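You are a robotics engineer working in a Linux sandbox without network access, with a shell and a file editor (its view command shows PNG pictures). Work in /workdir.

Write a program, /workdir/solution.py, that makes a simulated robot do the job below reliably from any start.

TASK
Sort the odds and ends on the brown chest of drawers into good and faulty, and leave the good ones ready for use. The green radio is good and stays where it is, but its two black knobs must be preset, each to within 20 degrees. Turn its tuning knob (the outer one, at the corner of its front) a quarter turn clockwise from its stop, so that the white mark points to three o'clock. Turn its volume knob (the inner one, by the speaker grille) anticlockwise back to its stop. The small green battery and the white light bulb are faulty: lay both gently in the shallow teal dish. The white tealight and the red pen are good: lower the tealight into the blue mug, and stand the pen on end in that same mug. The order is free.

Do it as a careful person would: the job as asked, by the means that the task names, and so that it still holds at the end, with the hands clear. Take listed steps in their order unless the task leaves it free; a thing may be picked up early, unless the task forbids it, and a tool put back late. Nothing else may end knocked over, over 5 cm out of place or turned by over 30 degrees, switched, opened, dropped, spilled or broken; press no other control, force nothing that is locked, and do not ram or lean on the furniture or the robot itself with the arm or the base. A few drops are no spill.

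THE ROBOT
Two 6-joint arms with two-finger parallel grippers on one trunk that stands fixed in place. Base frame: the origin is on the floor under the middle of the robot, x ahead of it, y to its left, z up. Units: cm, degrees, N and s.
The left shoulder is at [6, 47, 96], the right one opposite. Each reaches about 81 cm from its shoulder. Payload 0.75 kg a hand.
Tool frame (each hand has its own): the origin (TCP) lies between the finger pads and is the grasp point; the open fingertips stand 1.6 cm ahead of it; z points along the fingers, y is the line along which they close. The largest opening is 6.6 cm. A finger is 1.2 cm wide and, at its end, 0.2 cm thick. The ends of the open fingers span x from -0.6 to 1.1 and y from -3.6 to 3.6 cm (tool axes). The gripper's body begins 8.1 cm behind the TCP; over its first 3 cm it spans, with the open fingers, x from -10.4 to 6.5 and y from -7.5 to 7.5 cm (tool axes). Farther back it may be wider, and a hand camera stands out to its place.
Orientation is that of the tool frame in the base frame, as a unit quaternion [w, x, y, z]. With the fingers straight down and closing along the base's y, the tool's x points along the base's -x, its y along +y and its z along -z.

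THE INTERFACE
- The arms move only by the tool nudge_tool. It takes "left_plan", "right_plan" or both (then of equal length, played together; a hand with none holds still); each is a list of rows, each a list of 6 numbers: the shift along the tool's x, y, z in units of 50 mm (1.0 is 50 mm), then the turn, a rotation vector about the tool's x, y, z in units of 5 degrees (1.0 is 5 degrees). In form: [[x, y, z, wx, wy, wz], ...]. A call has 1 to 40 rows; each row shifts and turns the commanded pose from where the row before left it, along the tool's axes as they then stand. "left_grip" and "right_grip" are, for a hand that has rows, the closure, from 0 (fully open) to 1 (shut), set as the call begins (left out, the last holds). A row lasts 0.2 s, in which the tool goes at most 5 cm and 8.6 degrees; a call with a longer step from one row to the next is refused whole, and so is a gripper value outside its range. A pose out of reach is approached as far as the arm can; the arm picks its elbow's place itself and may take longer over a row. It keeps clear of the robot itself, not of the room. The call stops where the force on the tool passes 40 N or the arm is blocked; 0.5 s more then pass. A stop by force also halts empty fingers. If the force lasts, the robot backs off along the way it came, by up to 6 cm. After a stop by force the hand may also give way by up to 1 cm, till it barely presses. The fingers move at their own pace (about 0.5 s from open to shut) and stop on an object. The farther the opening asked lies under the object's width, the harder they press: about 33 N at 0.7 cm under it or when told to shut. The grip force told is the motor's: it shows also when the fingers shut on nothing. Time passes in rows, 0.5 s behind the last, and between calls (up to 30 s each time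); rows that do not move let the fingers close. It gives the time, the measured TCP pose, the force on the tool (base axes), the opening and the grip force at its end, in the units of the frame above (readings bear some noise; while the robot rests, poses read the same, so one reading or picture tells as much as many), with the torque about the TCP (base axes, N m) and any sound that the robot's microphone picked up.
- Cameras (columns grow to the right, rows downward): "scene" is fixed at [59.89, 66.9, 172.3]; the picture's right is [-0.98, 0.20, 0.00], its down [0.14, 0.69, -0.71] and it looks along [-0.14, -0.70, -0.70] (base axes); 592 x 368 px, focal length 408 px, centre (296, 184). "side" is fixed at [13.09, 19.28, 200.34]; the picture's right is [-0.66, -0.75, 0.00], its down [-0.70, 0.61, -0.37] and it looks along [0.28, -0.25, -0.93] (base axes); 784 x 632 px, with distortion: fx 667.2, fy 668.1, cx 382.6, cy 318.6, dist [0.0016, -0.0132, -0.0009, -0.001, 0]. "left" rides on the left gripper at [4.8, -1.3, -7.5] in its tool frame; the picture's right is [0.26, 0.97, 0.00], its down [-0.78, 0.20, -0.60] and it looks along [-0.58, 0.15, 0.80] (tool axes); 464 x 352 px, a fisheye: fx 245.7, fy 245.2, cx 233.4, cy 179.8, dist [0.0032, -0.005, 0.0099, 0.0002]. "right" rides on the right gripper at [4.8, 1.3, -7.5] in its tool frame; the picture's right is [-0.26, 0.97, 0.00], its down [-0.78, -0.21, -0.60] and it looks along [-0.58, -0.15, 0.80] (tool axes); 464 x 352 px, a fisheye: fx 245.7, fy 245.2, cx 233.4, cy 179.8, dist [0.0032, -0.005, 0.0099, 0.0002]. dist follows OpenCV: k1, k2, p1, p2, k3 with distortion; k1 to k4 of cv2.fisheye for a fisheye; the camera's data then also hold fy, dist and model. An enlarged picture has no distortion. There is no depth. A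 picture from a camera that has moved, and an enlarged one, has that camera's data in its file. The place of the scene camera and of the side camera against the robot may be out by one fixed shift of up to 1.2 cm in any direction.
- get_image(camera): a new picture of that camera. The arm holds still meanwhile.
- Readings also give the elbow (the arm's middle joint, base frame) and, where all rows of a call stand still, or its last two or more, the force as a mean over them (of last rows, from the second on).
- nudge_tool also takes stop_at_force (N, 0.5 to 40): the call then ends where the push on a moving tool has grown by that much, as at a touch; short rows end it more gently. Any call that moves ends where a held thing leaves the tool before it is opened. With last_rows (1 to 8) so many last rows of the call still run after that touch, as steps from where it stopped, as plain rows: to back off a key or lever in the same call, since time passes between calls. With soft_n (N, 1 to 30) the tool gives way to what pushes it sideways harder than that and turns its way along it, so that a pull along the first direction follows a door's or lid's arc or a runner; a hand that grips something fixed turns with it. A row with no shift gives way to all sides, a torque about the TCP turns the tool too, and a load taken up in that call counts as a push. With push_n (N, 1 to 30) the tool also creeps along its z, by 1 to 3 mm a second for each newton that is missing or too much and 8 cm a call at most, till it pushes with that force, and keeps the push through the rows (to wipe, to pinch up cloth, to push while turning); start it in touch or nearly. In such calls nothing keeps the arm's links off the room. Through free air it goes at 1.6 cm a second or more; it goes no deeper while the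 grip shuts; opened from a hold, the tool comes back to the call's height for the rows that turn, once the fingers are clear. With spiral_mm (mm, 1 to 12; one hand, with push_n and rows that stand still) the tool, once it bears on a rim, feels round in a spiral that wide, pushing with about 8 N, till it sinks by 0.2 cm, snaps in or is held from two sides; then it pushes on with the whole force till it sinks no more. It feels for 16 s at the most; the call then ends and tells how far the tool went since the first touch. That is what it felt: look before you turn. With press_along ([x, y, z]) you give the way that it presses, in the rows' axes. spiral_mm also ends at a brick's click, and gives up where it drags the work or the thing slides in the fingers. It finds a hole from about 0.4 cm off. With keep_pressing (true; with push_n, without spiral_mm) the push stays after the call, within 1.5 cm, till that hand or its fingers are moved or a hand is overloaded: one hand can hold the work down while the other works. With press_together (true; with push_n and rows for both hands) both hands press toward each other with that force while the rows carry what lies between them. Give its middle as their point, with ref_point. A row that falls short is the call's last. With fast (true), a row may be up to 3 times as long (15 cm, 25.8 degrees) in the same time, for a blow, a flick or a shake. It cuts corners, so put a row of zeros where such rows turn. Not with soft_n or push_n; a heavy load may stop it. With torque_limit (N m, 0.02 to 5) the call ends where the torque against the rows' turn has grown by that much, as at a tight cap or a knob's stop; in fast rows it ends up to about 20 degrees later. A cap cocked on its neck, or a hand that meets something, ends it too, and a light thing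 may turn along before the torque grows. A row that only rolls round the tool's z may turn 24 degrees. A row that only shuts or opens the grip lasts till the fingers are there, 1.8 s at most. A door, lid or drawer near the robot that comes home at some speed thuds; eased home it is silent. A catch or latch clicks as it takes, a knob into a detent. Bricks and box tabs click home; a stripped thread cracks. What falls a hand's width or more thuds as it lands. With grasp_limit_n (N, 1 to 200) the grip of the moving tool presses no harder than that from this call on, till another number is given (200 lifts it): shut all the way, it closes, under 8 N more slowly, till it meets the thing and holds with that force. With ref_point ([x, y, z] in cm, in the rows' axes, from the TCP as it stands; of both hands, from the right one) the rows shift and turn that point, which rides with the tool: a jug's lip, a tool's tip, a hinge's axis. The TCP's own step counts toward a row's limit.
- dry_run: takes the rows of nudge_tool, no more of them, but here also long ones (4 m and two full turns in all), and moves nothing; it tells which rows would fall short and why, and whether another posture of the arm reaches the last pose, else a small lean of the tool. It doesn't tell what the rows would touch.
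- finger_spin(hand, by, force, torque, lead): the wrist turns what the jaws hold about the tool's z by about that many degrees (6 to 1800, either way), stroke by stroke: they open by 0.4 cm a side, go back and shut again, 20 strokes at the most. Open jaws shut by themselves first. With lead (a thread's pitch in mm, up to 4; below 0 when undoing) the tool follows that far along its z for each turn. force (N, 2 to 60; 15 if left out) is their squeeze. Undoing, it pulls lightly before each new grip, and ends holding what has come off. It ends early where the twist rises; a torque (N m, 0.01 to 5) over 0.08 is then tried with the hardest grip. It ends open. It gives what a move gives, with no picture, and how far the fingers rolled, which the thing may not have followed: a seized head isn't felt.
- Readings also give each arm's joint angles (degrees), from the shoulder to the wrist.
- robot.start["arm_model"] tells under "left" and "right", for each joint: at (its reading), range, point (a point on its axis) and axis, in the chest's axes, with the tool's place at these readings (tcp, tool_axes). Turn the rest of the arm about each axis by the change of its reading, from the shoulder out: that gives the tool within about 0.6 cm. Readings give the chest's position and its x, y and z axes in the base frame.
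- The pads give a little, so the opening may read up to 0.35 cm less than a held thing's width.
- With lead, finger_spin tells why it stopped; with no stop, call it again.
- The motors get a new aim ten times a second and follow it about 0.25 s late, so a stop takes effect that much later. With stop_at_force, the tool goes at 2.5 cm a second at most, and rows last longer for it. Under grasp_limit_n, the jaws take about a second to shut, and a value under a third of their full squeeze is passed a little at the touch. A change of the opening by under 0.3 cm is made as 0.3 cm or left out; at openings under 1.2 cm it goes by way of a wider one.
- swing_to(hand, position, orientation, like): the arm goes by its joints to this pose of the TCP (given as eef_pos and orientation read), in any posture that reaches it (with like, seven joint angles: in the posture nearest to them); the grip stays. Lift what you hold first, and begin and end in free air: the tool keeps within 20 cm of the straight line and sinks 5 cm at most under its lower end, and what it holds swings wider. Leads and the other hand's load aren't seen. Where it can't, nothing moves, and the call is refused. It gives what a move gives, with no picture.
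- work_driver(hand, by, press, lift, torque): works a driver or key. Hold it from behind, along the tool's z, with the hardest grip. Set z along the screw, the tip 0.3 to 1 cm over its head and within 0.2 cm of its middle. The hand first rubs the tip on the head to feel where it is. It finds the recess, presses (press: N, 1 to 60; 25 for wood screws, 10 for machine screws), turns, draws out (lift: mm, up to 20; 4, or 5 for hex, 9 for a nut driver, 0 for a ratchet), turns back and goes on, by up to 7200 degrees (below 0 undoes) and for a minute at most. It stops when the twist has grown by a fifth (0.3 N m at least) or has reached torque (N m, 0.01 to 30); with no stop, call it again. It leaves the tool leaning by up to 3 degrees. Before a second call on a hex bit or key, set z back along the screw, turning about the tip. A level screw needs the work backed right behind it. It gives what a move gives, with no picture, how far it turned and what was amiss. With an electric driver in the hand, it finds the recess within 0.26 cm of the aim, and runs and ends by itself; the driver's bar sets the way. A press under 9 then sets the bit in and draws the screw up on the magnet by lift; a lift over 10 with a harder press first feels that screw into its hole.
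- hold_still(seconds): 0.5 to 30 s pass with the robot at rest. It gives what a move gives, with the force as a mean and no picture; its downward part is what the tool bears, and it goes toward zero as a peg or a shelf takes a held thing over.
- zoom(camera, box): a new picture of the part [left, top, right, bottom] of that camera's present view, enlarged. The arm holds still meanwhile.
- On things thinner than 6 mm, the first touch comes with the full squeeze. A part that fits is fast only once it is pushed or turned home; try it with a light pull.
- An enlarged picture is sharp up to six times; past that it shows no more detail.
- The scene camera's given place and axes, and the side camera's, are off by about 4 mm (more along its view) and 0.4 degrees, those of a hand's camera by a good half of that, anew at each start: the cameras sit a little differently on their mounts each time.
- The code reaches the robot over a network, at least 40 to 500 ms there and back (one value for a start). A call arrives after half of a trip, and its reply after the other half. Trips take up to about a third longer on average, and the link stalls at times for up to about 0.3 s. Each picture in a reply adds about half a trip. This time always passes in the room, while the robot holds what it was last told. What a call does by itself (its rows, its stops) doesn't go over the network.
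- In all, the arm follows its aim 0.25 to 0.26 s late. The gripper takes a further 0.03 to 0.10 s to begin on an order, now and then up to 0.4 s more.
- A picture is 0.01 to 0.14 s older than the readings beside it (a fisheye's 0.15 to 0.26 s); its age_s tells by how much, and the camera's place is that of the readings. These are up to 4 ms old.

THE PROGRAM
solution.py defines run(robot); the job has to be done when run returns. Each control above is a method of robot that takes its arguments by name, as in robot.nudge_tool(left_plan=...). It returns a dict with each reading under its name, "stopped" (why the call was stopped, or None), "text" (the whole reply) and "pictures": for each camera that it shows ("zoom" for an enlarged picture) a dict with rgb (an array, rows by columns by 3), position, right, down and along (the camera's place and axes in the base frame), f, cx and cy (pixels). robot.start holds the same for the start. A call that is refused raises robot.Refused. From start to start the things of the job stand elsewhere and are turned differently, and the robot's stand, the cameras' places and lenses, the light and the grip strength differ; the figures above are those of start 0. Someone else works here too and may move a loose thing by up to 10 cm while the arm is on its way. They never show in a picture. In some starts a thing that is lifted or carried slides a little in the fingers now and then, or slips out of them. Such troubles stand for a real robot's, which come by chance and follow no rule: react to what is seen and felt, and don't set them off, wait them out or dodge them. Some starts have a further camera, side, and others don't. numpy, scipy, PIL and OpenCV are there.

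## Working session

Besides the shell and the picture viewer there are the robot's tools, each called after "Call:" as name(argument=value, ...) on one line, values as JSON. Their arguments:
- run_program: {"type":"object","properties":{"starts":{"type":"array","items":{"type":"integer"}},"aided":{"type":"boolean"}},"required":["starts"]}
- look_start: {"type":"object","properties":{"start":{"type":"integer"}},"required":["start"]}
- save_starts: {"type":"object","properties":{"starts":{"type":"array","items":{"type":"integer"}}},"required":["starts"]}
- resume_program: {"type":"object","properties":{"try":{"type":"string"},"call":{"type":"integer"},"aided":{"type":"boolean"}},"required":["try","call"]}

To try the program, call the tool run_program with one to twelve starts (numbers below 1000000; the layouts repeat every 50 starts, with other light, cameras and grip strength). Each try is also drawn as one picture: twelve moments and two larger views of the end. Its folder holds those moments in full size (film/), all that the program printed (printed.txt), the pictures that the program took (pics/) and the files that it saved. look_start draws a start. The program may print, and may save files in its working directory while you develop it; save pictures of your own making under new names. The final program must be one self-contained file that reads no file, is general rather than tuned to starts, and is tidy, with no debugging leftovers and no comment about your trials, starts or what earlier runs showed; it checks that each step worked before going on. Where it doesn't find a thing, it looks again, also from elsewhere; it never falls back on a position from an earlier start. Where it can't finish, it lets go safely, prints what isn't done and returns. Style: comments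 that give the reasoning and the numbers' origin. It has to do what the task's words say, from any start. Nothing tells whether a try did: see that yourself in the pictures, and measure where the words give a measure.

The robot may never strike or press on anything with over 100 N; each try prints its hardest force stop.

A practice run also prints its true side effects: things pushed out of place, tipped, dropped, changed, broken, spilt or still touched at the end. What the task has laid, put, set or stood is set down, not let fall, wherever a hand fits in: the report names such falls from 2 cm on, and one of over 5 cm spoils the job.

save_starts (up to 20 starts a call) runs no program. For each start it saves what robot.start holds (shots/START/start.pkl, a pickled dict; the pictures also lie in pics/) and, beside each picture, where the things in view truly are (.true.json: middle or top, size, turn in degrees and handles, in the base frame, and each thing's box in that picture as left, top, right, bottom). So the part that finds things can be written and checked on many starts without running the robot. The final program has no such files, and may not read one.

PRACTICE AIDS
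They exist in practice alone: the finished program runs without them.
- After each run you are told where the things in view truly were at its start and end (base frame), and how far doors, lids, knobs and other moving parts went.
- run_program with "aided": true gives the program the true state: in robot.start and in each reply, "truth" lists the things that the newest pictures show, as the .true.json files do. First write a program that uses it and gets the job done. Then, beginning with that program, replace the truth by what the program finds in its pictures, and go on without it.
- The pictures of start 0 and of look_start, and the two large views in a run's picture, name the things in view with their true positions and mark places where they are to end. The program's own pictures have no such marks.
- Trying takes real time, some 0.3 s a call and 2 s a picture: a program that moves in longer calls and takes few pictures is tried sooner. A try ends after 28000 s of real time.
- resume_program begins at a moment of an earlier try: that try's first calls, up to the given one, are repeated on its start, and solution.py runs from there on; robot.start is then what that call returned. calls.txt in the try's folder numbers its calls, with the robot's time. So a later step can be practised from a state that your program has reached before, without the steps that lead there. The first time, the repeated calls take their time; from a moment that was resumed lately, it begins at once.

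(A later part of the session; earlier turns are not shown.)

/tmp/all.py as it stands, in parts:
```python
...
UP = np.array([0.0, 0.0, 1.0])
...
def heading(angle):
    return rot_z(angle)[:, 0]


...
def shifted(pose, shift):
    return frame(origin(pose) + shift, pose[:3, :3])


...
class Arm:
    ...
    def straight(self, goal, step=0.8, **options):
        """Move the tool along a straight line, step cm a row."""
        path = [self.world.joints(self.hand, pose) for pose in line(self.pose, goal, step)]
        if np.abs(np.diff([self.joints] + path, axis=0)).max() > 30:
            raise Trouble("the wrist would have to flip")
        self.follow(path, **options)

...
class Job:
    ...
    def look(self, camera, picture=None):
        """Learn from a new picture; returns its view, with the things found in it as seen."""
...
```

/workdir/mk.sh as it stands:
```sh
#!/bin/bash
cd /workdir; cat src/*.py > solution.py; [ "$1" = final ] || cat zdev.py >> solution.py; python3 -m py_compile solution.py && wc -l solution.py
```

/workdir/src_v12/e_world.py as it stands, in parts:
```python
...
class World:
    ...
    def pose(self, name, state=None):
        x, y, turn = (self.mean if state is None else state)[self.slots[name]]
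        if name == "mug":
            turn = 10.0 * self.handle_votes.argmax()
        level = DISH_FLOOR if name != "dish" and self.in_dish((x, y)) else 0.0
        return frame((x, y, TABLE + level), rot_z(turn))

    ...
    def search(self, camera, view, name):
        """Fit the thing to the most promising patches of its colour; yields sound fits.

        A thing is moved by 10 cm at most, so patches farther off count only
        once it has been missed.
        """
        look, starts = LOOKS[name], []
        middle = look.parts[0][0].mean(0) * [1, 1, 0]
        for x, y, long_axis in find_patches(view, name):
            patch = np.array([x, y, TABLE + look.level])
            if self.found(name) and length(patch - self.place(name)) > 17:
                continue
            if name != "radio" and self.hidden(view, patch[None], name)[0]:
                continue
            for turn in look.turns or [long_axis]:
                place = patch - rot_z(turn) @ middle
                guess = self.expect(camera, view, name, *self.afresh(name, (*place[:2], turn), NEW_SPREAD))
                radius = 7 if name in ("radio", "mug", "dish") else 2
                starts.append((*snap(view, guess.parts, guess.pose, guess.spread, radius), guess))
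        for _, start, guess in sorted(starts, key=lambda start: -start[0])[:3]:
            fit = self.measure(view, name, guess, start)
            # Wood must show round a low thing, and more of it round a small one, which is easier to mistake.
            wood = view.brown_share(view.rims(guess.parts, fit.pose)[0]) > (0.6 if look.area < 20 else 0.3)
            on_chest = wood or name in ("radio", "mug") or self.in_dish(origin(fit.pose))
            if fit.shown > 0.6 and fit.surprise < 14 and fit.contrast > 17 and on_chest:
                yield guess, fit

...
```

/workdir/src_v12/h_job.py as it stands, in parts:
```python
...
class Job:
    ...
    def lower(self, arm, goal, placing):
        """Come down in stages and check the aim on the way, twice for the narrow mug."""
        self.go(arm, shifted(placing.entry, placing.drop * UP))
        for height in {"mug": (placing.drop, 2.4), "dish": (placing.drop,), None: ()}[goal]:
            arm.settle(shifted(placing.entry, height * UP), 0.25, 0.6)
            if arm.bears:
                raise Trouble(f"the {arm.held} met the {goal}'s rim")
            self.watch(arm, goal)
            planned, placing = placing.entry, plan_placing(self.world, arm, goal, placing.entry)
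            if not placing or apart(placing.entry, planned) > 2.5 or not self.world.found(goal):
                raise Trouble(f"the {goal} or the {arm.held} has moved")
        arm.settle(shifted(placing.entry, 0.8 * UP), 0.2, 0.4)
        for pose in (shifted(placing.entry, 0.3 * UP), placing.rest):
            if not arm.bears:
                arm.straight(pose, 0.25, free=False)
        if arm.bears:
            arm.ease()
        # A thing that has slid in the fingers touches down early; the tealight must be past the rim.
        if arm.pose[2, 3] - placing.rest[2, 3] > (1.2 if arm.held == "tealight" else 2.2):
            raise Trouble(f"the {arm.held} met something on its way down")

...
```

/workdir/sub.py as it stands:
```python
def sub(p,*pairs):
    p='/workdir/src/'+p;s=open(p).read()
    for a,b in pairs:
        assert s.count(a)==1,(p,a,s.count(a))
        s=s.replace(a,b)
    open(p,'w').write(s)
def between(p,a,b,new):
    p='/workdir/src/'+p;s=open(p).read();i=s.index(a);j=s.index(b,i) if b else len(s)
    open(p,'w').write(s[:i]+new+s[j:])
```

```bash
cd /workdir; python3 - <<'E'
from sub import *
sub('h_job.py',('''        for pose in (shifted(placing.entry, 0.3 * UP), placing.rest):
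            if not arm.bears:
                arm.straight(pose, 0.25, free=False)
''','''        for height in (0.5, 0):     # the pen moves over before its foot drags on the floor
            if not arm.bears:
                arm.straight(shifted(placing.rest, height * UP), 0.25, free=False)
'''))
E
./mk.sh; rm -rf src_v13; cp -r src src_v13
```

```text
1840 solution.py
```

Call:
run_program(starts=[70,76,406,414,401,413,126,170], aided=true)

```text
start 70: the program ran to its end; ended at 480 s after 207 calls; force stops 0; side effects: none; picture: runs/027_start70/film.png
truly, at the start (base frame, cm): radio tuning knob middle [53.1, -2.9, 91.6], turned to 0.0 degrees (shut 0.0, open 270.0); radio volume knob middle [53.1, 1.8, 91.6], turned to 90.0 degrees (shut 0.0, open 270.0); aa battery middle [41.3, -3.6, 86.7], turned -83.0 degrees; teal dish middle [60.6, -24.8, 87.6], turned -47.0 degrees; light bulb middle [39.3, -25.3, 88.9], turned -94.0 degrees; tealight middle [30.6, 9.3, 86.8], turned 179.0 degrees; mug middle [58.5, 30.6, 90.7], turned 62.0 degrees; pen middle [42.5, 21.1, 86.5], turned -127.0 degrees; mug top [57.7, 29.0, 86.7], turned 62.0 degrees; coaster middle [36.0, 36.0, 86.3], turned 0.0 degrees; radio middle [58.2, 7.0, 95.6], turned -90.0 degrees
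truly, at the end (base frame, cm): radio tuning knob middle [53.2, -2.8, 91.6], turned to 89.7 degrees (shut 0.0, open 270.0); radio volume knob middle [53.2, 1.9, 91.6], turned to 0.0 degrees (shut 0.0, open 270.0); aa battery middle [58.8, -22.1, 87.3], turned -135.0 degrees; teal dish middle [60.6, -24.8, 87.6], turned -47.0 degrees; light bulb middle [61.5, -25.0, 89.5], turned -106.0 degrees; tealight middle [58.6, 29.0, 87.5], turned 46.0 degrees; mug middle [58.5, 30.6, 90.7], turned 62.0 degrees; pen middle [55.0, 28.3, 93.7], turned -158.0 degrees; mug top [57.7, 29.0, 86.7], turned 62.0 degrees; coaster middle [36.0, 36.0, 86.3], turned 0.0 degrees; teaspoon middle [40.0, -53.0, 80.7], turned 10.0 degrees; dial middle [62.0, -52.0, 84.8], turned to 0.0 degrees (shut 0.0, open 355.0)
truly, parts that move: radio tuning knob turns from 0 (shut) to 270 (open) degrees: 0 at the start, 0 to 90.1 on the way, 89.7 at the end; radio volume knob turns from 0 (shut) to 270 (open) degrees: 90 at the start, -0 to 92.8 on the way, 0 at the end; dial turns from 0 (shut) to 355 (open) degrees: 0 at the start, 0 to 0 on the way, 0 at the end; top chest drawer slides from 0 (shut) to 333 (open) mm: 0 at the start, 0 to 0 on the way, 0 at the end; second chest drawer slides from 0 (shut) to 333 (open) mm: 0 at the start, 0 to 0 on the way, 0 at the end
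All done.
 208 calls, cpu 27

start 76: the program ran to its end; ended at 485 s after 210 calls; force stops 0; side effects: none; picture: runs/027_start76/film.png
truly, at the start (base frame, cm): radio tuning knob middle [53.1, -2.9, 91.6], turned to 0.0 degrees (shut 0.0, open 270.0); radio volume knob middle [53.1, 1.8, 91.6], turned to 90.0 degrees (shut 0.0, open 270.0); aa battery middle [30.7, -8.1, 86.7], turned 123.0 degrees; teal dish middle [55.8, -18.4, 87.6], turned -7.0 degrees; light bulb middle [31.6, -25.7, 88.9], turned -18.0 degrees; tealight middle [38.4, 4.5, 86.8], turned 11.0 degrees; mug middle [48.8, 26.0, 90.7], turned 0.0 degrees; pen middle [44.8, 10.9, 86.5], turned 18.0 degrees; mug top [47.0, 26.0, 86.7], turned 0.0 degrees; coaster middle [36.0, 36.0, 86.3], turned 0.0 degrees; radio middle [58.2, 7.0, 95.6], turned -90.0 degrees
truly, at the end (base frame, cm): radio tuning knob middle [53.7, -2.9, 91.6], turned to 90.4 degrees (shut 0.0, open 270.0); radio volume knob middle [53.6, 1.8, 91.6], turned to 0.0 degrees (shut 0.0, open 270.0); aa battery middle [53.2, -20.4, 87.3], turned -46.0 degrees; teal dish middle [55.8, -18.4, 87.6], turned -7.0 degrees; light bulb middle [55.8, -17.5, 89.5], turned -18.0 degrees; tealight middle [47.6, 25.9, 87.5], turned 27.0 degrees; mug middle [48.8, 26.0, 90.7], turned 0.0 degrees; pen middle [44.4, 25.9, 93.7], turned 0.0 degrees; mug top [47.0, 26.0, 86.7], turned 0.0 degrees; coaster middle [36.0, 36.0, 86.3], turned 0.0 degrees; teaspoon middle [40.0, -53.0, 80.7], turned 10.0 degrees
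truly, parts that move: radio tuning knob turns from 0 (shut) to 270 (open) degrees: 0 at the start, 0 to 91.3 on the way, 90.4 at the end; radio volume knob turns from 0 (shut) to 270 (open) degrees: 90 at the start, 0 to 90.6 on the way, 0 at the end; top chest drawer slides from 0 (shut) to 333 (open) mm: 0 at the start, 0 to 0 on the way, 0 at the end; dial turns from 0 (shut) to 355 (open) degrees: 0 at the start, 0 to 0 on the way, 0 at the end
All done.
 211 calls, cpu 27

start 406: the program ran to its end; ended at 443 s after 213 calls; force stops 0; side effects: none; picture: runs/027_start406/film.png
truly, at the start (base frame, cm): radio tuning knob middle [53.1, -7.9, 91.6], turned to 0.0 degrees (shut 0.0, open 270.0); radio volume knob middle [53.1, -3.2, 91.6], turned to 90.0 degrees (shut 0.0, open 270.0); aa battery middle [44.2, -7.0, 86.7], turned -43.0 degrees; teal dish middle [62.8, -29.4, 87.6], turned -18.0 degrees; light bulb middle [35.0, -26.3, 88.9], turned -39.0 degrees; tealight middle [48.6, 1.8, 86.8], turned 166.0 degrees; mug middle [50.1, 32.9, 90.7], turned -167.0 degrees; pen middle [36.0, 4.7, 86.5], turned -3.0 degrees; mug top [51.8, 33.3, 86.7], turned -167.0 degrees; coaster middle [36.0, 31.0, 86.3], turned 0.0 degrees; radio middle [58.2, 2.0, 95.6], turned -90.0 degrees; top chest drawer middle [42.9, -2.0, 73.2], slid to 0.0 (shut 0.0, open 33.3)
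truly, at the end (base frame, cm): radio tuning knob middle [53.0, -7.8, 91.6], turned to 89.8 degrees (shut 0.0, open 270.0); radio volume knob middle [53.0, -3.1, 91.6], turned to 0.0 degrees (shut 0.0, open 270.0); aa battery middle [60.4, -27.7, 87.3], turned 45.0 degrees; teal dish middle [62.8, -29.4, 87.6], turned -18.0 degrees; light bulb middle [63.4, -29.6, 89.5], turned -107.0 degrees; tealight middle [51.3, 33.6, 87.5], turned -74.0 degrees; mug middle [49.9, 32.9, 90.7], turned -168.0 degrees; pen middle [54.4, 33.5, 93.8], turned 180.0 degrees; coaster middle [36.0, 31.0, 86.3], turned 0.0 degrees; teaspoon middle [40.0, -58.0, 80.7], turned 10.0 degrees
truly, parts that move: radio tuning knob turns from 0 (shut) to 270 (open) degrees: 0 at the start, 0 to 90.2 on the way, 89.8 at the end; radio volume knob turns from 0 (shut) to 270 (open) degrees: 90 at the start, 0 to 90.1 on the way, 0 at the end; top chest drawer slides from 0 (shut) to 333 (open) mm: 0 at the start, 0 to 0 on the way, 0 at the end; dial turns from 0 (shut) to 355 (open) degrees: 0 at the start, 0 to 0 on the way, 0 at the end; second chest drawer slides from 0 (shut) to 333 (open) mm: 0 at the start, 0 to 0 on the way, 0 at the end
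All done.
 214 calls, cpu 27

start 414: the program ran to its end; ended at 495 s after 213 calls; force stops 0; side effects: none; picture: runs/027_start414/film.png
truly, at the start (base frame, cm): radio tuning knob middle [58.1, -12.9, 91.6], turned to 0.0 degrees (shut 0.0, open 270.0); radio volume knob middle [58.1, -8.2, 91.6], turned to 90.0 degrees (shut 0.0, open 270.0); aa battery middle [46.6, -9.7, 86.7], turned -100.0 degrees; teal dish middle [66.3, -34.5, 87.6], turned 138.0 degrees; light bulb middle [47.6, -30.8, 88.9], turned -70.0 degrees; tealight middle [35.0, 0.8, 86.8], turned 173.0 degrees; mug middle [56.4, 27.4, 90.7], turned 62.0 degrees; pen middle [40.4, 11.5, 86.5], turned 62.0 degrees; mug top [55.6, 25.8, 86.7], turned 62.0 degrees; coaster middle [41.0, 26.0, 86.3], turned 0.0 degrees; radio middle [63.2, -3.0, 95.6], turned -90.0 degrees
truly, at the end (base frame, cm): radio tuning knob middle [58.1, -12.8, 91.6], turned to 90.1 degrees (shut 0.0, open 270.0); radio volume knob middle [58.1, -8.2, 91.6], turned to 0.0 degrees (shut 0.0, open 270.0); aa battery middle [67.1, -37.2, 87.3], turned -162.0 degrees; teal dish middle [66.3, -34.5, 87.6], turned 138.0 degrees; light bulb middle [65.8, -33.9, 89.5], turned 29.0 degrees; tealight middle [55.7, 24.9, 87.5], turned -158.0 degrees; mug middle [56.4, 27.4, 90.7], turned 62.0 degrees; pen middle [55.6, 28.4, 93.7], turned 79.0 degrees; mug top [55.6, 25.8, 86.7], turned 62.0 degrees; coaster middle [41.0, 26.0, 86.3], turned 0.0 degrees; teaspoon middle [45.0, -63.0, 80.7], turned 10.0 degrees
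truly, parts that move: radio tuning knob turns from 0 (shut) to 270 (open) degrees: 0 at the start, 0 to 90.5 on the way, 90.1 at the end; radio volume knob turns from 0 (shut) to 270 (open) degrees: 90 at the start, -0 to 91.4 on the way, 0 at the end; top chest drawer slides from 0 (shut) to 333 (open) mm: 0 at the start, 0 to 0 on the way, 0 at the end; second chest drawer slides from 0 (shut) to 333 (open) mm: 0 at the start, 0 to 0 on the way, 0 at the end; dial turns from 0 (shut) to 355 (open) degrees: 0 at the start, 0 to 0 on the way, 0 at the end
Trouble: the pen isn't where it was.
All done.
 214 calls, cpu 33

start 401: the program ran to its end; ended at 407 s after 191 calls; force stops 0; side effects: none; picture: runs/027_start401/film.png
truly, at the start (base frame, cm): radio tuning knob middle [53.1, 2.1, 91.6], turned to 0.0 degrees (shut 0.0, open 270.0); radio volume knob middle [53.1, 6.8, 91.6], turned to 90.0 degrees (shut 0.0, open 270.0); aa battery middle [41.3, 0.9, 86.7], turned 63.0 degrees; teal dish middle [50.7, -22.4, 87.6], turned -97.0 degrees; light bulb middle [32.6, -17.4, 88.9], turned 148.0 degrees; tealight middle [34.1, 0.6, 86.8], turned -9.0 degrees; mug middle [40.0, 26.5, 90.7], turned -16.0 degrees; pen middle [35.6, 12.1, 86.5], turned 136.0 degrees; mug top [38.3, 27.0, 86.7], turned -16.0 degrees; radio middle [58.2, 12.0, 95.6], turned -90.0 degrees; coaster middle [36.0, 41.0, 86.3], turned 0.0 degrees; top chest drawer middle [42.9, 8.0, 73.2], slid to 0.0 (shut 0.0, open 33.3)
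truly, at the end (base frame, cm): radio tuning knob middle [53.2, 2.0, 91.6], turned to 90.1 degrees (shut 0.0, open 270.0); radio volume knob middle [53.2, 6.7, 91.6], turned to 0.0 degrees (shut 0.0, open 270.0); aa battery middle [49.8, -25.7, 87.3], turned 1.0 degrees; teal dish middle [50.7, -22.3, 87.6], turned -97.0 degrees; light bulb middle [51.0, -21.6, 89.5], turned 149.0 degrees; tealight middle [37.7, 27.5, 87.5], turned 23.0 degrees; mug middle [40.0, 26.5, 90.7], turned -16.0 degrees; pen middle [40.4, 25.1, 93.7], turned -51.0 degrees; coaster middle [36.0, 41.0, 86.3], turned 0.0 degrees; teaspoon middle [40.0, -48.0, 80.7], turned 10.0 degrees
truly, parts that move: radio tuning knob turns from 0 (shut) to 270 (open) degrees: 0 at the start, 0 to 90.5 on the way, 90.1 at the end; radio volume knob turns from 0 (shut) to 270 (open) degrees: 90 at the start, -0 to 90.6 on the way, 0 at the end; top chest drawer slides from 0 (shut) to 333 (open) mm: 0 at the start, 0 to 0 on the way, 0 at the end; dial turns from 0 (shut) to 355 (open) degrees: 0 at the start, 0 to 0 on the way, 0 at the end; second chest drawer slides from 0 (shut) to 333 (open) mm: 0 at the start, 0 to 0 on the way, 0 at the end
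All done.
 192 calls, cpu 22

start 413: the program ran to its end; ended at 480 s after 205 calls; force stops 0; side effects: none; picture: runs/027_start413/film.png
truly, at the start (base frame, cm): radio tuning knob middle [53.1, -7.9, 91.6], turned to 0.0 degrees (shut 0.0, open 270.0); radio volume knob middle [53.1, -3.2, 91.6], turned to 90.0 degrees (shut 0.0, open 270.0); aa battery middle [36.9, -22.4, 86.7], turned 71.0 degrees; teal dish middle [57.7, -30.4, 87.6], turned 137.0 degrees; light bulb middle [32.0, -35.8, 88.9], turned -12.0 degrees; tealight middle [33.3, 2.6, 86.8], turned -82.0 degrees; mug middle [39.2, 15.8, 90.7], turned 5.0 degrees; pen middle [44.6, 4.2, 86.5], turned -130.0 degrees; mug top [37.4, 15.6, 86.7], turned 5.0 degrees; coaster middle [36.0, 31.0, 86.3], turned 0.0 degrees; radio middle [58.2, 2.0, 95.6], turned -90.0 degrees; radio cord middle [66.9, -13.0, 90.1]
truly, at the end (base frame, cm): radio tuning knob middle [53.1, -7.9, 91.6], turned to 90.0 degrees (shut 0.0, open 270.0); radio volume knob middle [53.1, -3.2, 91.6], turned to 0.0 degrees (shut 0.0, open 270.0); aa battery middle [56.2, -27.2, 87.3], turned 15.0 degrees; teal dish middle [57.7, -30.4, 87.6], turned 137.0 degrees; light bulb middle [57.4, -31.1, 89.5], turned -16.0 degrees; tealight middle [37.4, 16.4, 87.5], turned -92.0 degrees; mug middle [39.2, 15.8, 90.7], turned 5.0 degrees; pen middle [37.5, 12.8, 93.7], turned -93.0 degrees; coaster middle [36.0, 31.0, 86.3], turned 0.0 degrees; teaspoon middle [40.0, -58.0, 80.7], turned 10.0 degrees
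truly, parts that move: radio tuning knob turns from 0 (shut) to 270 (open) degrees: 0 at the start, 0 to 90.3 on the way, 90 at the end; radio volume knob turns from 0 (shut) to 270 (open) degrees: 90 at the start, 0 to 90.8 on the way, 0 at the end; top chest drawer slides from 0 (shut) to 333 (open) mm: 0 at the start, 0 to 0 on the way, 0 at the end; dial turns from 0 (shut) to 355 (open) degrees: 0 at the start, 0 to 0 on the way, 0 at the end; second chest drawer slides from 0 (shut) to 333 (open) mm: 0 at the start, 0 to 0 on the way, 0 at the end
Trouble: the tealight has been moved.
All done.
 206 calls, cpu 23

start 126: the program ran to its end; ended at 463 s after 212 calls; force stops 0; side effects: none; picture: runs/027_start126/film.png
truly, at the start (base frame, cm): radio tuning knob middle [53.1, -2.9, 91.6], turned to 0.0 degrees (shut 0.0, open 270.0); radio volume knob middle [53.1, 1.8, 91.6], turned to 90.0 degrees (shut 0.0, open 270.0); aa battery middle [30.7, -8.1, 86.7], turned 123.0 degrees; teal dish middle [55.8, -18.4, 87.6], turned -7.0 degrees; light bulb middle [31.6, -25.7, 88.9], turned -18.0 degrees; tealight middle [38.4, 4.5, 86.8], turned 11.0 degrees; mug middle [48.8, 26.0, 90.7], turned 0.0 degrees; pen middle [44.8, 10.9, 86.5], turned 18.0 degrees; mug top [47.0, 26.0, 86.7], turned 0.0 degrees; radio middle [58.2, 7.0, 95.6], turned -90.0 degrees; coaster middle [36.0, 36.0, 86.3], turned 0.0 degrees; top chest drawer middle [42.9, 3.0, 73.2], slid to 0.0 (shut 0.0, open 33.3)
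truly, at the end (base frame, cm): radio tuning knob middle [53.1, -2.9, 91.6], turned to 89.8 degrees (shut 0.0, open 270.0); radio volume knob middle [53.1, 1.8, 91.6], turned to 0.0 degrees (shut 0.0, open 270.0); aa battery middle [52.7, -20.0, 87.3], turned -46.0 degrees; teal dish middle [55.8, -18.4, 87.6], turned -7.0 degrees; light bulb middle [56.7, -18.3, 89.5], turned 104.0 degrees; tealight middle [46.8, 26.4, 87.5], turned 0.0 degrees; mug middle [48.8, 26.0, 90.7], turned 0.0 degrees; pen middle [49.2, 24.2, 93.8], turned 139.0 degrees; mug top [47.0, 26.0, 86.7], turned 0.0 degrees; coaster middle [36.0, 36.0, 86.3], turned 0.0 degrees; teaspoon middle [40.0, -53.0, 80.7], turned 10.0 degrees
truly, parts that move: radio tuning knob turns from 0 (shut) to 270 (open) degrees: 0 at the start, 0 to 91.9 on the way, 89.8 at the end; radio volume knob turns from 0 (shut) to 270 (open) degrees: 90 at the start, 0 to 90.7 on the way, 0 at the end; top chest drawer slides from 0 (shut) to 333 (open) mm: 0 at the start, 0 to 0 on the way, 0 at the end; dial turns from 0 (shut) to 355 (open) degrees: 0 at the start, 0 to 0 on the way, 0 at the end; second chest drawer slides from 0 (shut) to 333 (open) mm: 0 at the start, 0 to 0 on the way, 0 at the end
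Trouble: the tealight isn't where it was.
All done.
 213 calls, cpu 31

start 170: the program ran to its end; ended at 506 s after 212 calls; force stops 0; side effects: none; picture: runs/027_start170/film.png
truly, at the start (base frame, cm): radio tuning knob middle [53.1, -2.9, 91.6], turned to 0.0 degrees (shut 0.0, open 270.0); radio volume knob middle [53.1, 1.8, 91.6], turned to 90.0 degrees (shut 0.0, open 270.0); aa battery middle [41.3, -3.6, 86.7], turned -83.0 degrees; teal dish middle [60.6, -24.8, 87.6], turned -47.0 degrees; light bulb middle [39.3, -25.3, 88.9], turned -94.0 degrees; tealight middle [30.6, 9.3, 86.8], turned 179.0 degrees; mug middle [58.5, 30.6, 90.7], turned 62.0 degrees; pen middle [42.5, 21.1, 86.5], turned -127.0 degrees; mug top [57.7, 29.0, 86.7], turned 62.0 degrees; coaster middle [36.0, 36.0, 86.3], turned 0.0 degrees; radio middle [58.2, 7.0, 95.6], turned -90.0 degrees
truly, at the end (base frame, cm): radio tuning knob middle [53.1, -2.9, 91.6], turned to 90.1 degrees (shut 0.0, open 270.0); radio volume knob middle [53.1, 1.8, 91.6], turned to 0.0 degrees (shut 0.0, open 270.0); aa battery middle [59.2, -22.5, 87.3], turned -135.0 degrees; teal dish middle [60.6, -24.8, 87.6], turned -47.0 degrees; light bulb middle [62.3, -25.1, 89.5], turned -108.0 degrees; tealight middle [58.8, 29.1, 87.5], turned 178.0 degrees; mug middle [58.5, 30.6, 90.7], turned 62.0 degrees; pen middle [54.9, 28.7, 93.7], turned -167.0 degrees; mug top [57.7, 29.0, 86.7], turned 62.0 degrees; coaster middle [36.0, 36.0, 86.3], turned 0.0 degrees; teaspoon middle [40.0, -53.0, 80.7], turned 10.0 degrees
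truly, parts that move: radio tuning knob turns from 0 (shut) to 270 (open) degrees: 0 at the start, 0 to 90.2 on the way, 90.1 at the end; radio volume knob turns from 0 (shut) to 270 (open) degrees: 90 at the start, -0 to 90.5 on the way, 0 at the end; dial turns from 0 (shut) to 355 (open) degrees: 0 at the start, 0 to 0 on the way, 0 at the end; top chest drawer slides from 0 (shut) to 333 (open) mm: 0 at the start, 0 to 0 on the way, 0 at the end
Trouble: the tealight has been moved.
Trouble: the pen has been moved.
Trouble: the pen has been moved.
All done.
 213 calls, cpu 30
```

```bash
cd /workdir; python3 mv.py 027_start170 027_start126 027_start413 027_start414; grep -v "^#.*\(stroke\|release\)" runs/027_start170/debug.txt | tail -22
```

```text
runs/027_start170
  41-42 aa battery [ 58.9 -22.3  87.5]+[ 0.3 -0.2 -0.2] tilt 9 hand [ 59. -22.  89.]
  71-72 tealight [30.6  9.3 86.8]+[ 7.4 -1.   0. ] tilt 0 hand [30. 10. 95.]
  96-97 tealight [58.1 29.  93.6]+[ 0.7  0.1 -6.1] tilt 0 hand [58. 29. 95.]
  188-189 pen [42.6 21.  89. ]+[ 3.2  9.4 15.5] tilt 74 hand [ 46.  30. 111.]
  190-191 pen [ 45.8  30.4 104.5]+[ 9.2 -1.6  0.1] tilt 90 hand [ 55.  31. 111.]
  195-196 pen [ 55.1  28.8 104.6]+[-0.1 -0.1 -8.3] tilt 90 hand [ 55.  31. 102.]
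  197-198 pen [54.9 28.7 96.2]+[ 0.3  0.3 -1.7] tilt 90 hand [ 55.  31. 101.]
  198-199 pen [55.2 29.  94.5]+[-0.1  0.  -0.5] tilt 91 hand [ 55.  31. 100.]
runs/027_start126
  28-29 aa battery [30.7 -8.1 86.7]+[0.3 0.3 0. ] tilt 33 hand [30. -8. 88.]
  44-45 aa battery [ 53.  -19.8  87.3]+[-0.3 -0.2  0. ] tilt 62 hand [ 53. -21.  94.]
  74-75 tealight [38.4  4.5 86.8]+[-7.1  5.7  0. ] tilt 0 hand [38.  4. 90.]
  110-111 tealight [47.1 26.1 93.9]+[-0.1  0.  -6.3] tilt 0 hand [47. 26. 95.]
  200-201 tealight [47.  26.1 87.5]+[-0.2  0.3  0. ] tilt 0 hand [49. 25. 99.]
runs/027_start413
  39-40 aa battery [ 56.4 -27.7  87.3]+[-0.1  0.4  0. ] tilt 31 hand [ 57. -27.  88.]
  74-75 tealight [33.3  2.6 86.8]+[-0.2 -8.1  0. ] tilt 0 hand [33.  2. 91.]
  99-100 tealight [37.4 15.5 93.9]+[ 0.   0.  -6.4] tilt 0 hand [37. 16. 95.]
  191-192 tealight [37.4 15.5 87.5]+[0.  0.7 0. ] tilt 0 hand [36. 12. 98.]
runs/027_start414
  41-42 aa battery [ 67.2 -37.3  87.8]+[-0.1  0.1 -0.5] tilt 13 hand [ 66. -38.  89.]
  94-95 tealight [55.7 25.4 93.6]+[ 0.   0.  -6.1] tilt 0 hand [56. 25. 95.]
  160-161 pen [40.4 11.5 86.5]+[ 0.9 -9.7 -0.1] tilt 54 hand [37.  6. 89.]
  200-201 tealight [55.7 25.4 87.5]+[ 0.  -0.4  0. ] tilt 0 hand [56. 31. 99.]
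  202-203 pen [55.4 27.8 94.5]+[ 0.3  0.6 -0.8] tilt 93 hand [56. 31. 99.]
#75 transfer ['tealight']
#75 pick ['tealight']
#84 set_down ['left', 'mug']
#99 seen_in_mug ['tealight']
#101 preset_knobs []
#165 transfer ['pen']
#165 pick ['pen']
Trouble: the pen has been moved.
#169 recover []
#171 transfer ['pen']
#171 pick ['pen']
Trouble: the pen has been moved.
#173 recover []
#174 transfer ['pen']
#174 pick ['pen']
#188 set_down ['left', 'mug']
#203 seen_in_mug ['pen']
# area 0.0
# area 1.24
#207 transfer ['battery']
#210 transfer ['bulb']
All done.
```

```bash
cd /workdir; python3 rp.py 027_start170 160 206
```

```text
Trouble: the tealight has been moved.
164 le radi -0.1 0.5 
166 le pen 0.6 1.3 | radi -0.1 0.5 
168 le pen -0.0 0.4 
Trouble: the pen has been moved.
172 le coas -0.2 0.6 | pen 0.0 0.4 
Trouble: the pen has been moved.
175 le pen 0.1 0.5 | radi -0.1 0.5 
178 le pen 0.1 0.5 
188 le  
190 le mug -0.1 0.5 | radi -0.1 0.5 
193 le dish -0.1 0.4 | radi -0.1 0.5 
194 sc batt -0.6 0.0 | bulb -0.1 0.4 | dish -0.1 0.4 | radi -0.1 0.5 
195 si batt -0.6 0.0 | bulb -0.0 0.4 | coas -0.2 0.6 | dish -0.1 0.5 | mug -0.1 0.5 | radi -0.1 0.5 
197 le mug -0.1 0.5 | radi -0.1 0.5 
204 le batt -0.6 0.0 | mug -0.1 0.5 | radi -0.1 0.5 
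206 le mug -0.1 0.5 | radi -0.1 0.5 
```

View /workdir/v/o0.png

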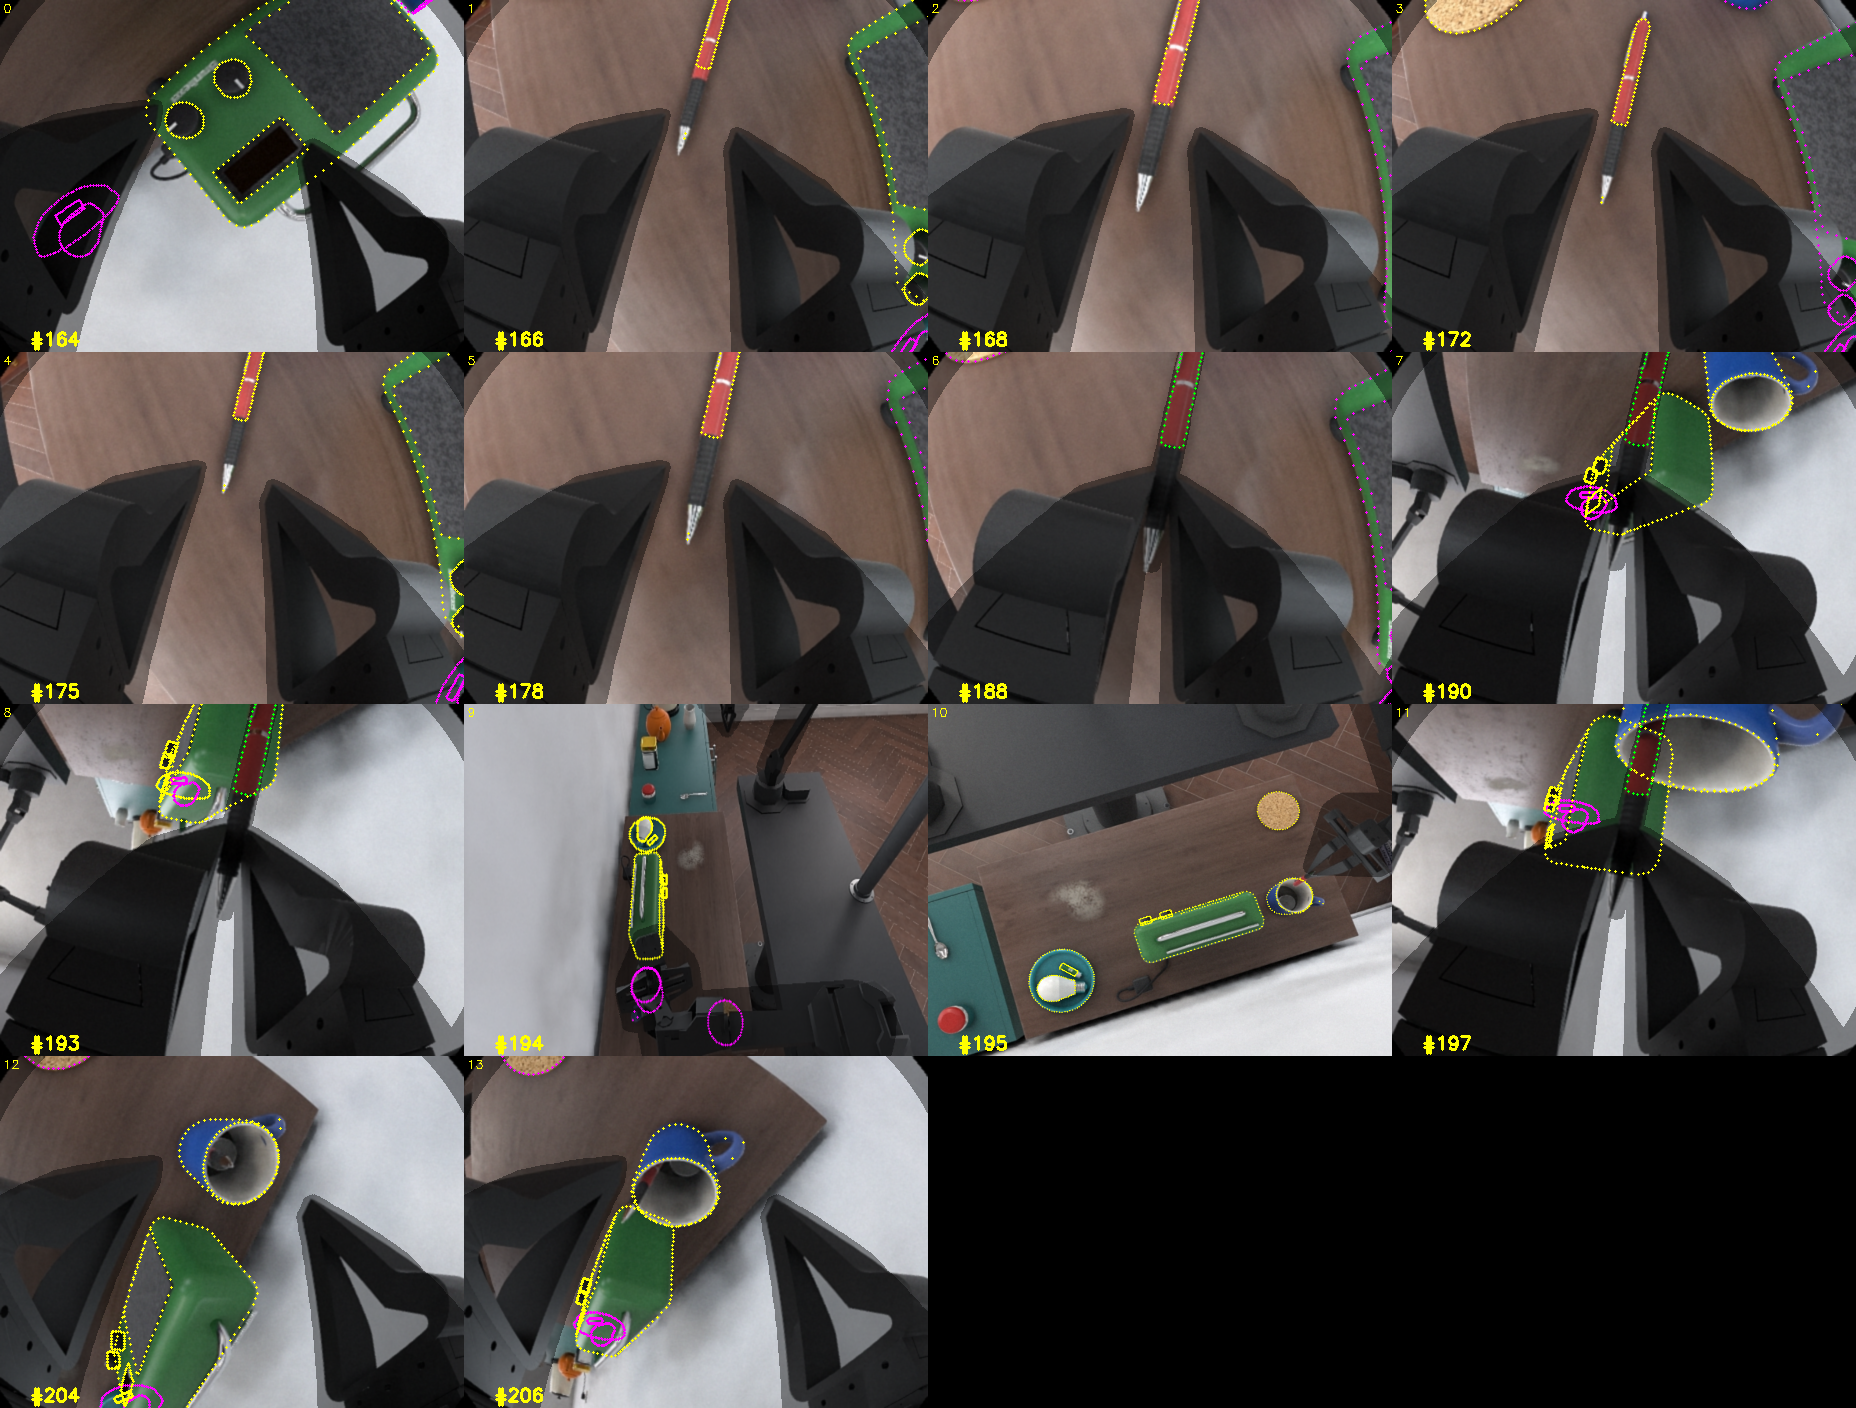

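```bash
cd /workdir; python3 - <<'E'
from sub import *
sub('e_world.py',('''            for turn in look.turns or [long_axis]:
''','''            if heading(long_axis) @ self.pose(name)[:3, 0] < 0:     # most likely it still points as it did
                long_axis += 180
            for turn in look.turns or [long_axis]:
'''))
E
./mk.sh; awk 'length>110' src/*.py; python3 rp.py 027_start170 new 164 170; cat src/c_kin.py
```

```text
1842 solution.py
Trouble: the tealight has been moved.
164 le radi -0.1 0.4 
166 le pen 0.0 0.5 | radi -0.1 0.4 
168 le pen 0.0 0.5 
Trouble: the fingers missed the pen.

# ------------------------------------------------------------ the robot's shape
# Lengths and ranges are those of robot.start["arm_model"]. The joints are
# waist, shoulder, elbow, forearm roll, wrist bend and wrist spin.

HANDS = ("left", "right")
SHOULDERS = {"left": np.array([6.0, 47.0, 96.0]), "right": np.array([6.0, -47.0, 96.0])}
UPPER_ARM, CRANK, FOREARM, WRIST_TO_TCP = 30.585, 11.23, 30.0, 20.0
# The ranges keep a few degrees from the stops, and well away from a straight
# elbow (11) or wrist (0), where small moves of the tool need large ones of joints.
JOINT_LOW = np.array([-120, -95, 33, -165, 14, -168])
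JOINT_HIGH = np.array([120, 64, 165, 165, 121, 168])
OPEN, FINGERTIP = 6.6, 1.6
PAD_TIP = np.array([0.25, 0, FINGERTIP])    # where the pads' middle line ends


def forward(hand, joints):
    """Pose of the tool at these joint angles."""
    waist = rot_z(joints[0])
    forearm = waist @ rot_y(joints[1] + joints[2])
    axes = forearm @ rot_z(joints[3]) @ rot_y(joints[4]) @ rot_z(joints[5])
    elbow = SHOULDERS[hand] + UPPER_ARM * (waist @ rot_y(joints[1] + CRANK))[:, 2]
    return frame(elbow + FOREARM * forearm[:, 2] + WRIST_TO_TCP * axes[:, 2], axes)


def wrist_of(pose):
    return origin(pose) - WRIST_TO_TCP * pose[:3, 2]


def reach_to(hand, wrist):
    """The first three joints, elbow up; out of reach the elbow comes out straight."""
    span = wrist - SHOULDERS[hand]
    cosine = (span @ span - UPPER_ARM ** 2 - FOREARM ** 2) / (2 * UPPER_ARM * FOREARM)
    fold = np.arccos(np.clip(cosine, -1, 1))
    pitch = (np.arctan2(length(span[:2]), span[2])
             - np.arctan2(FOREARM * np.sin(fold), UPPER_ARM + FOREARM * np.cos(fold)))
    return bearing(span), np.degrees(pitch) - CRANK, np.degrees(fold) + CRANK


def inverse(hand, pose):
    """Joint angles for a pose of the tool."""
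    waist, shoulder, elbow = reach_to(hand, wrist_of(pose))
    rest = (rot_z(waist) @ rot_y(shoulder + elbow)).T @ pose[:3, :3]
    bend = np.degrees(np.arccos(np.clip(rest[2, 2], -1, 1)))
    return np.array([waist, shoulder, elbow, bearing(rest[:, 2]), bend,
                     bearing((-rest[2, 0], rest[2, 1]))])


def within_range(joints):
    return bool(np.all((JOINT_LOW <= joints) & (joints <= JOINT_HIGH)))


def strain(joints):
    """Cost of a posture: near 0 when easy, 1 and more near a limit, infinite beyond."""
    if not within_range(joints):
        return np.inf
    _, _, elbow, roll, bend, spin = joints
    excess = [(52 - elbow) / 12, (32 - bend) / 12, (bend - 108) / 12,
              (abs(roll) - 60) / 90, (abs(spin) - 60) / 110]
    return np.sum(np.maximum(excess, 0) ** 2)


def aim(turn, lean, roll=0.0):
    """Tool axes: the fingers lean from straight down toward the heading turn.

    They close level and square to that heading, unless rolled about it.
    """
    return rot_z(turn) @ rot_x(roll) @ rot_y(-lean) @ DOWN


def backed(pose, distance):
    """The pose drawn back along the fingers."""
    return shifted(pose, -distance * pose[:3, 2])


def finger(side, width, depths):
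    """Edge points of a finger at these depths behind its tip (tool axes).

    Its outline in the hand cameras is that of a pyramid, 1.0 x 0.2 cm at the
    tip and 3.2 x 1.6 cm at a depth of 4 cm.
    """
    points = []
    for depth in depths:
        xs = np.linspace(max(-0.19 - 0.345 * depth, -3.0), min(0.78 + 0.2 * depth, 2.2), 3)
        ys = np.minimum([0.09 * depth, 0.19 + 0.44 * depth], [0.5, 2.8])
        points.append(block(xs, side * (width / 2 + ys), [FINGERTIP - depth]))
    return np.concatenate(points)


def fingers(width, depths):
    return np.concatenate([finger(side, width, depths) for side in (1, -1)])


HAND_BODY = np.concatenate([
    block((-3, 0, 3), np.linspace(-7.5, 7.5, 9), (-8.1, -11.3)),            # the fingers' rail
    block((-10.8, -8.4, -6), (-2.2, 0, 2.2), (-9, -11.5, -14)),             # housing on its back
    block((3.5, 6.5), (-2.8, 0, 2.8), (-7.3, -9.7))])                       # hand camera


def hull(width, load=()):
    """Points of the hand and what it holds (tool axes), and the room each needs.

    The tips are placed to about 0.2 cm, and a degree's error adds to that
    farther back. The wrist is a row of balls of radius 3.5 cm.
    """
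    tips = fingers(width, (0, 0.7, 1.4, 2.1, 2.8, 3.8, 5, 6.5, 8.2))
    points = [tips, HAND_BODY, block([0], [0], (-13, -16.5, -20)), np.reshape(load, (-1, 3))]
    rooms = [0.15 + 0.04 * (FINGERTIP - tips[:, 2]), 0.6, 4.1, 0.1]
    return np.concatenate(points), np.concatenate(
        [np.broadcast_to(room, len(part)) for room, part in zip(rooms, points)])
```

```bash
cd /workdir; ./mk.sh final; rm -rf src_v14; cp -r src src_v14; cp solution.py final_v14.py; python3 -m pyflakes solution.py 2>&1 | head; grep -n -i -E "truth|trial|start [0-9]|debug|pickle|open\(|earlier" solution.py; tail -18 solution.py
```

```text
1794 solution.py
python3.13: No module named pyflakes
                if not arm.bears:
                    arm.straight(pose, free=False)
            self.release(arm, None, None)


def run(robot):
    job, done = Job(robot), {}
    job.attempt(job.survey)
    for part in ORDER:
        done[part] = job.attempt(job.preset_knobs) if part == "knobs" else job.attempt(job.transfer, part)
        if not done[part]:
            job.let_go()
        if job.held:    # the arm won't move or the fingers won't open
            break
    else:
        job.attempt(job.park, job.busy)
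    undone = sorted(part for part in set(ORDER) if not done.get(part))
    print("Not done: " + ", ".join(undone) if undone else "All done.")
```

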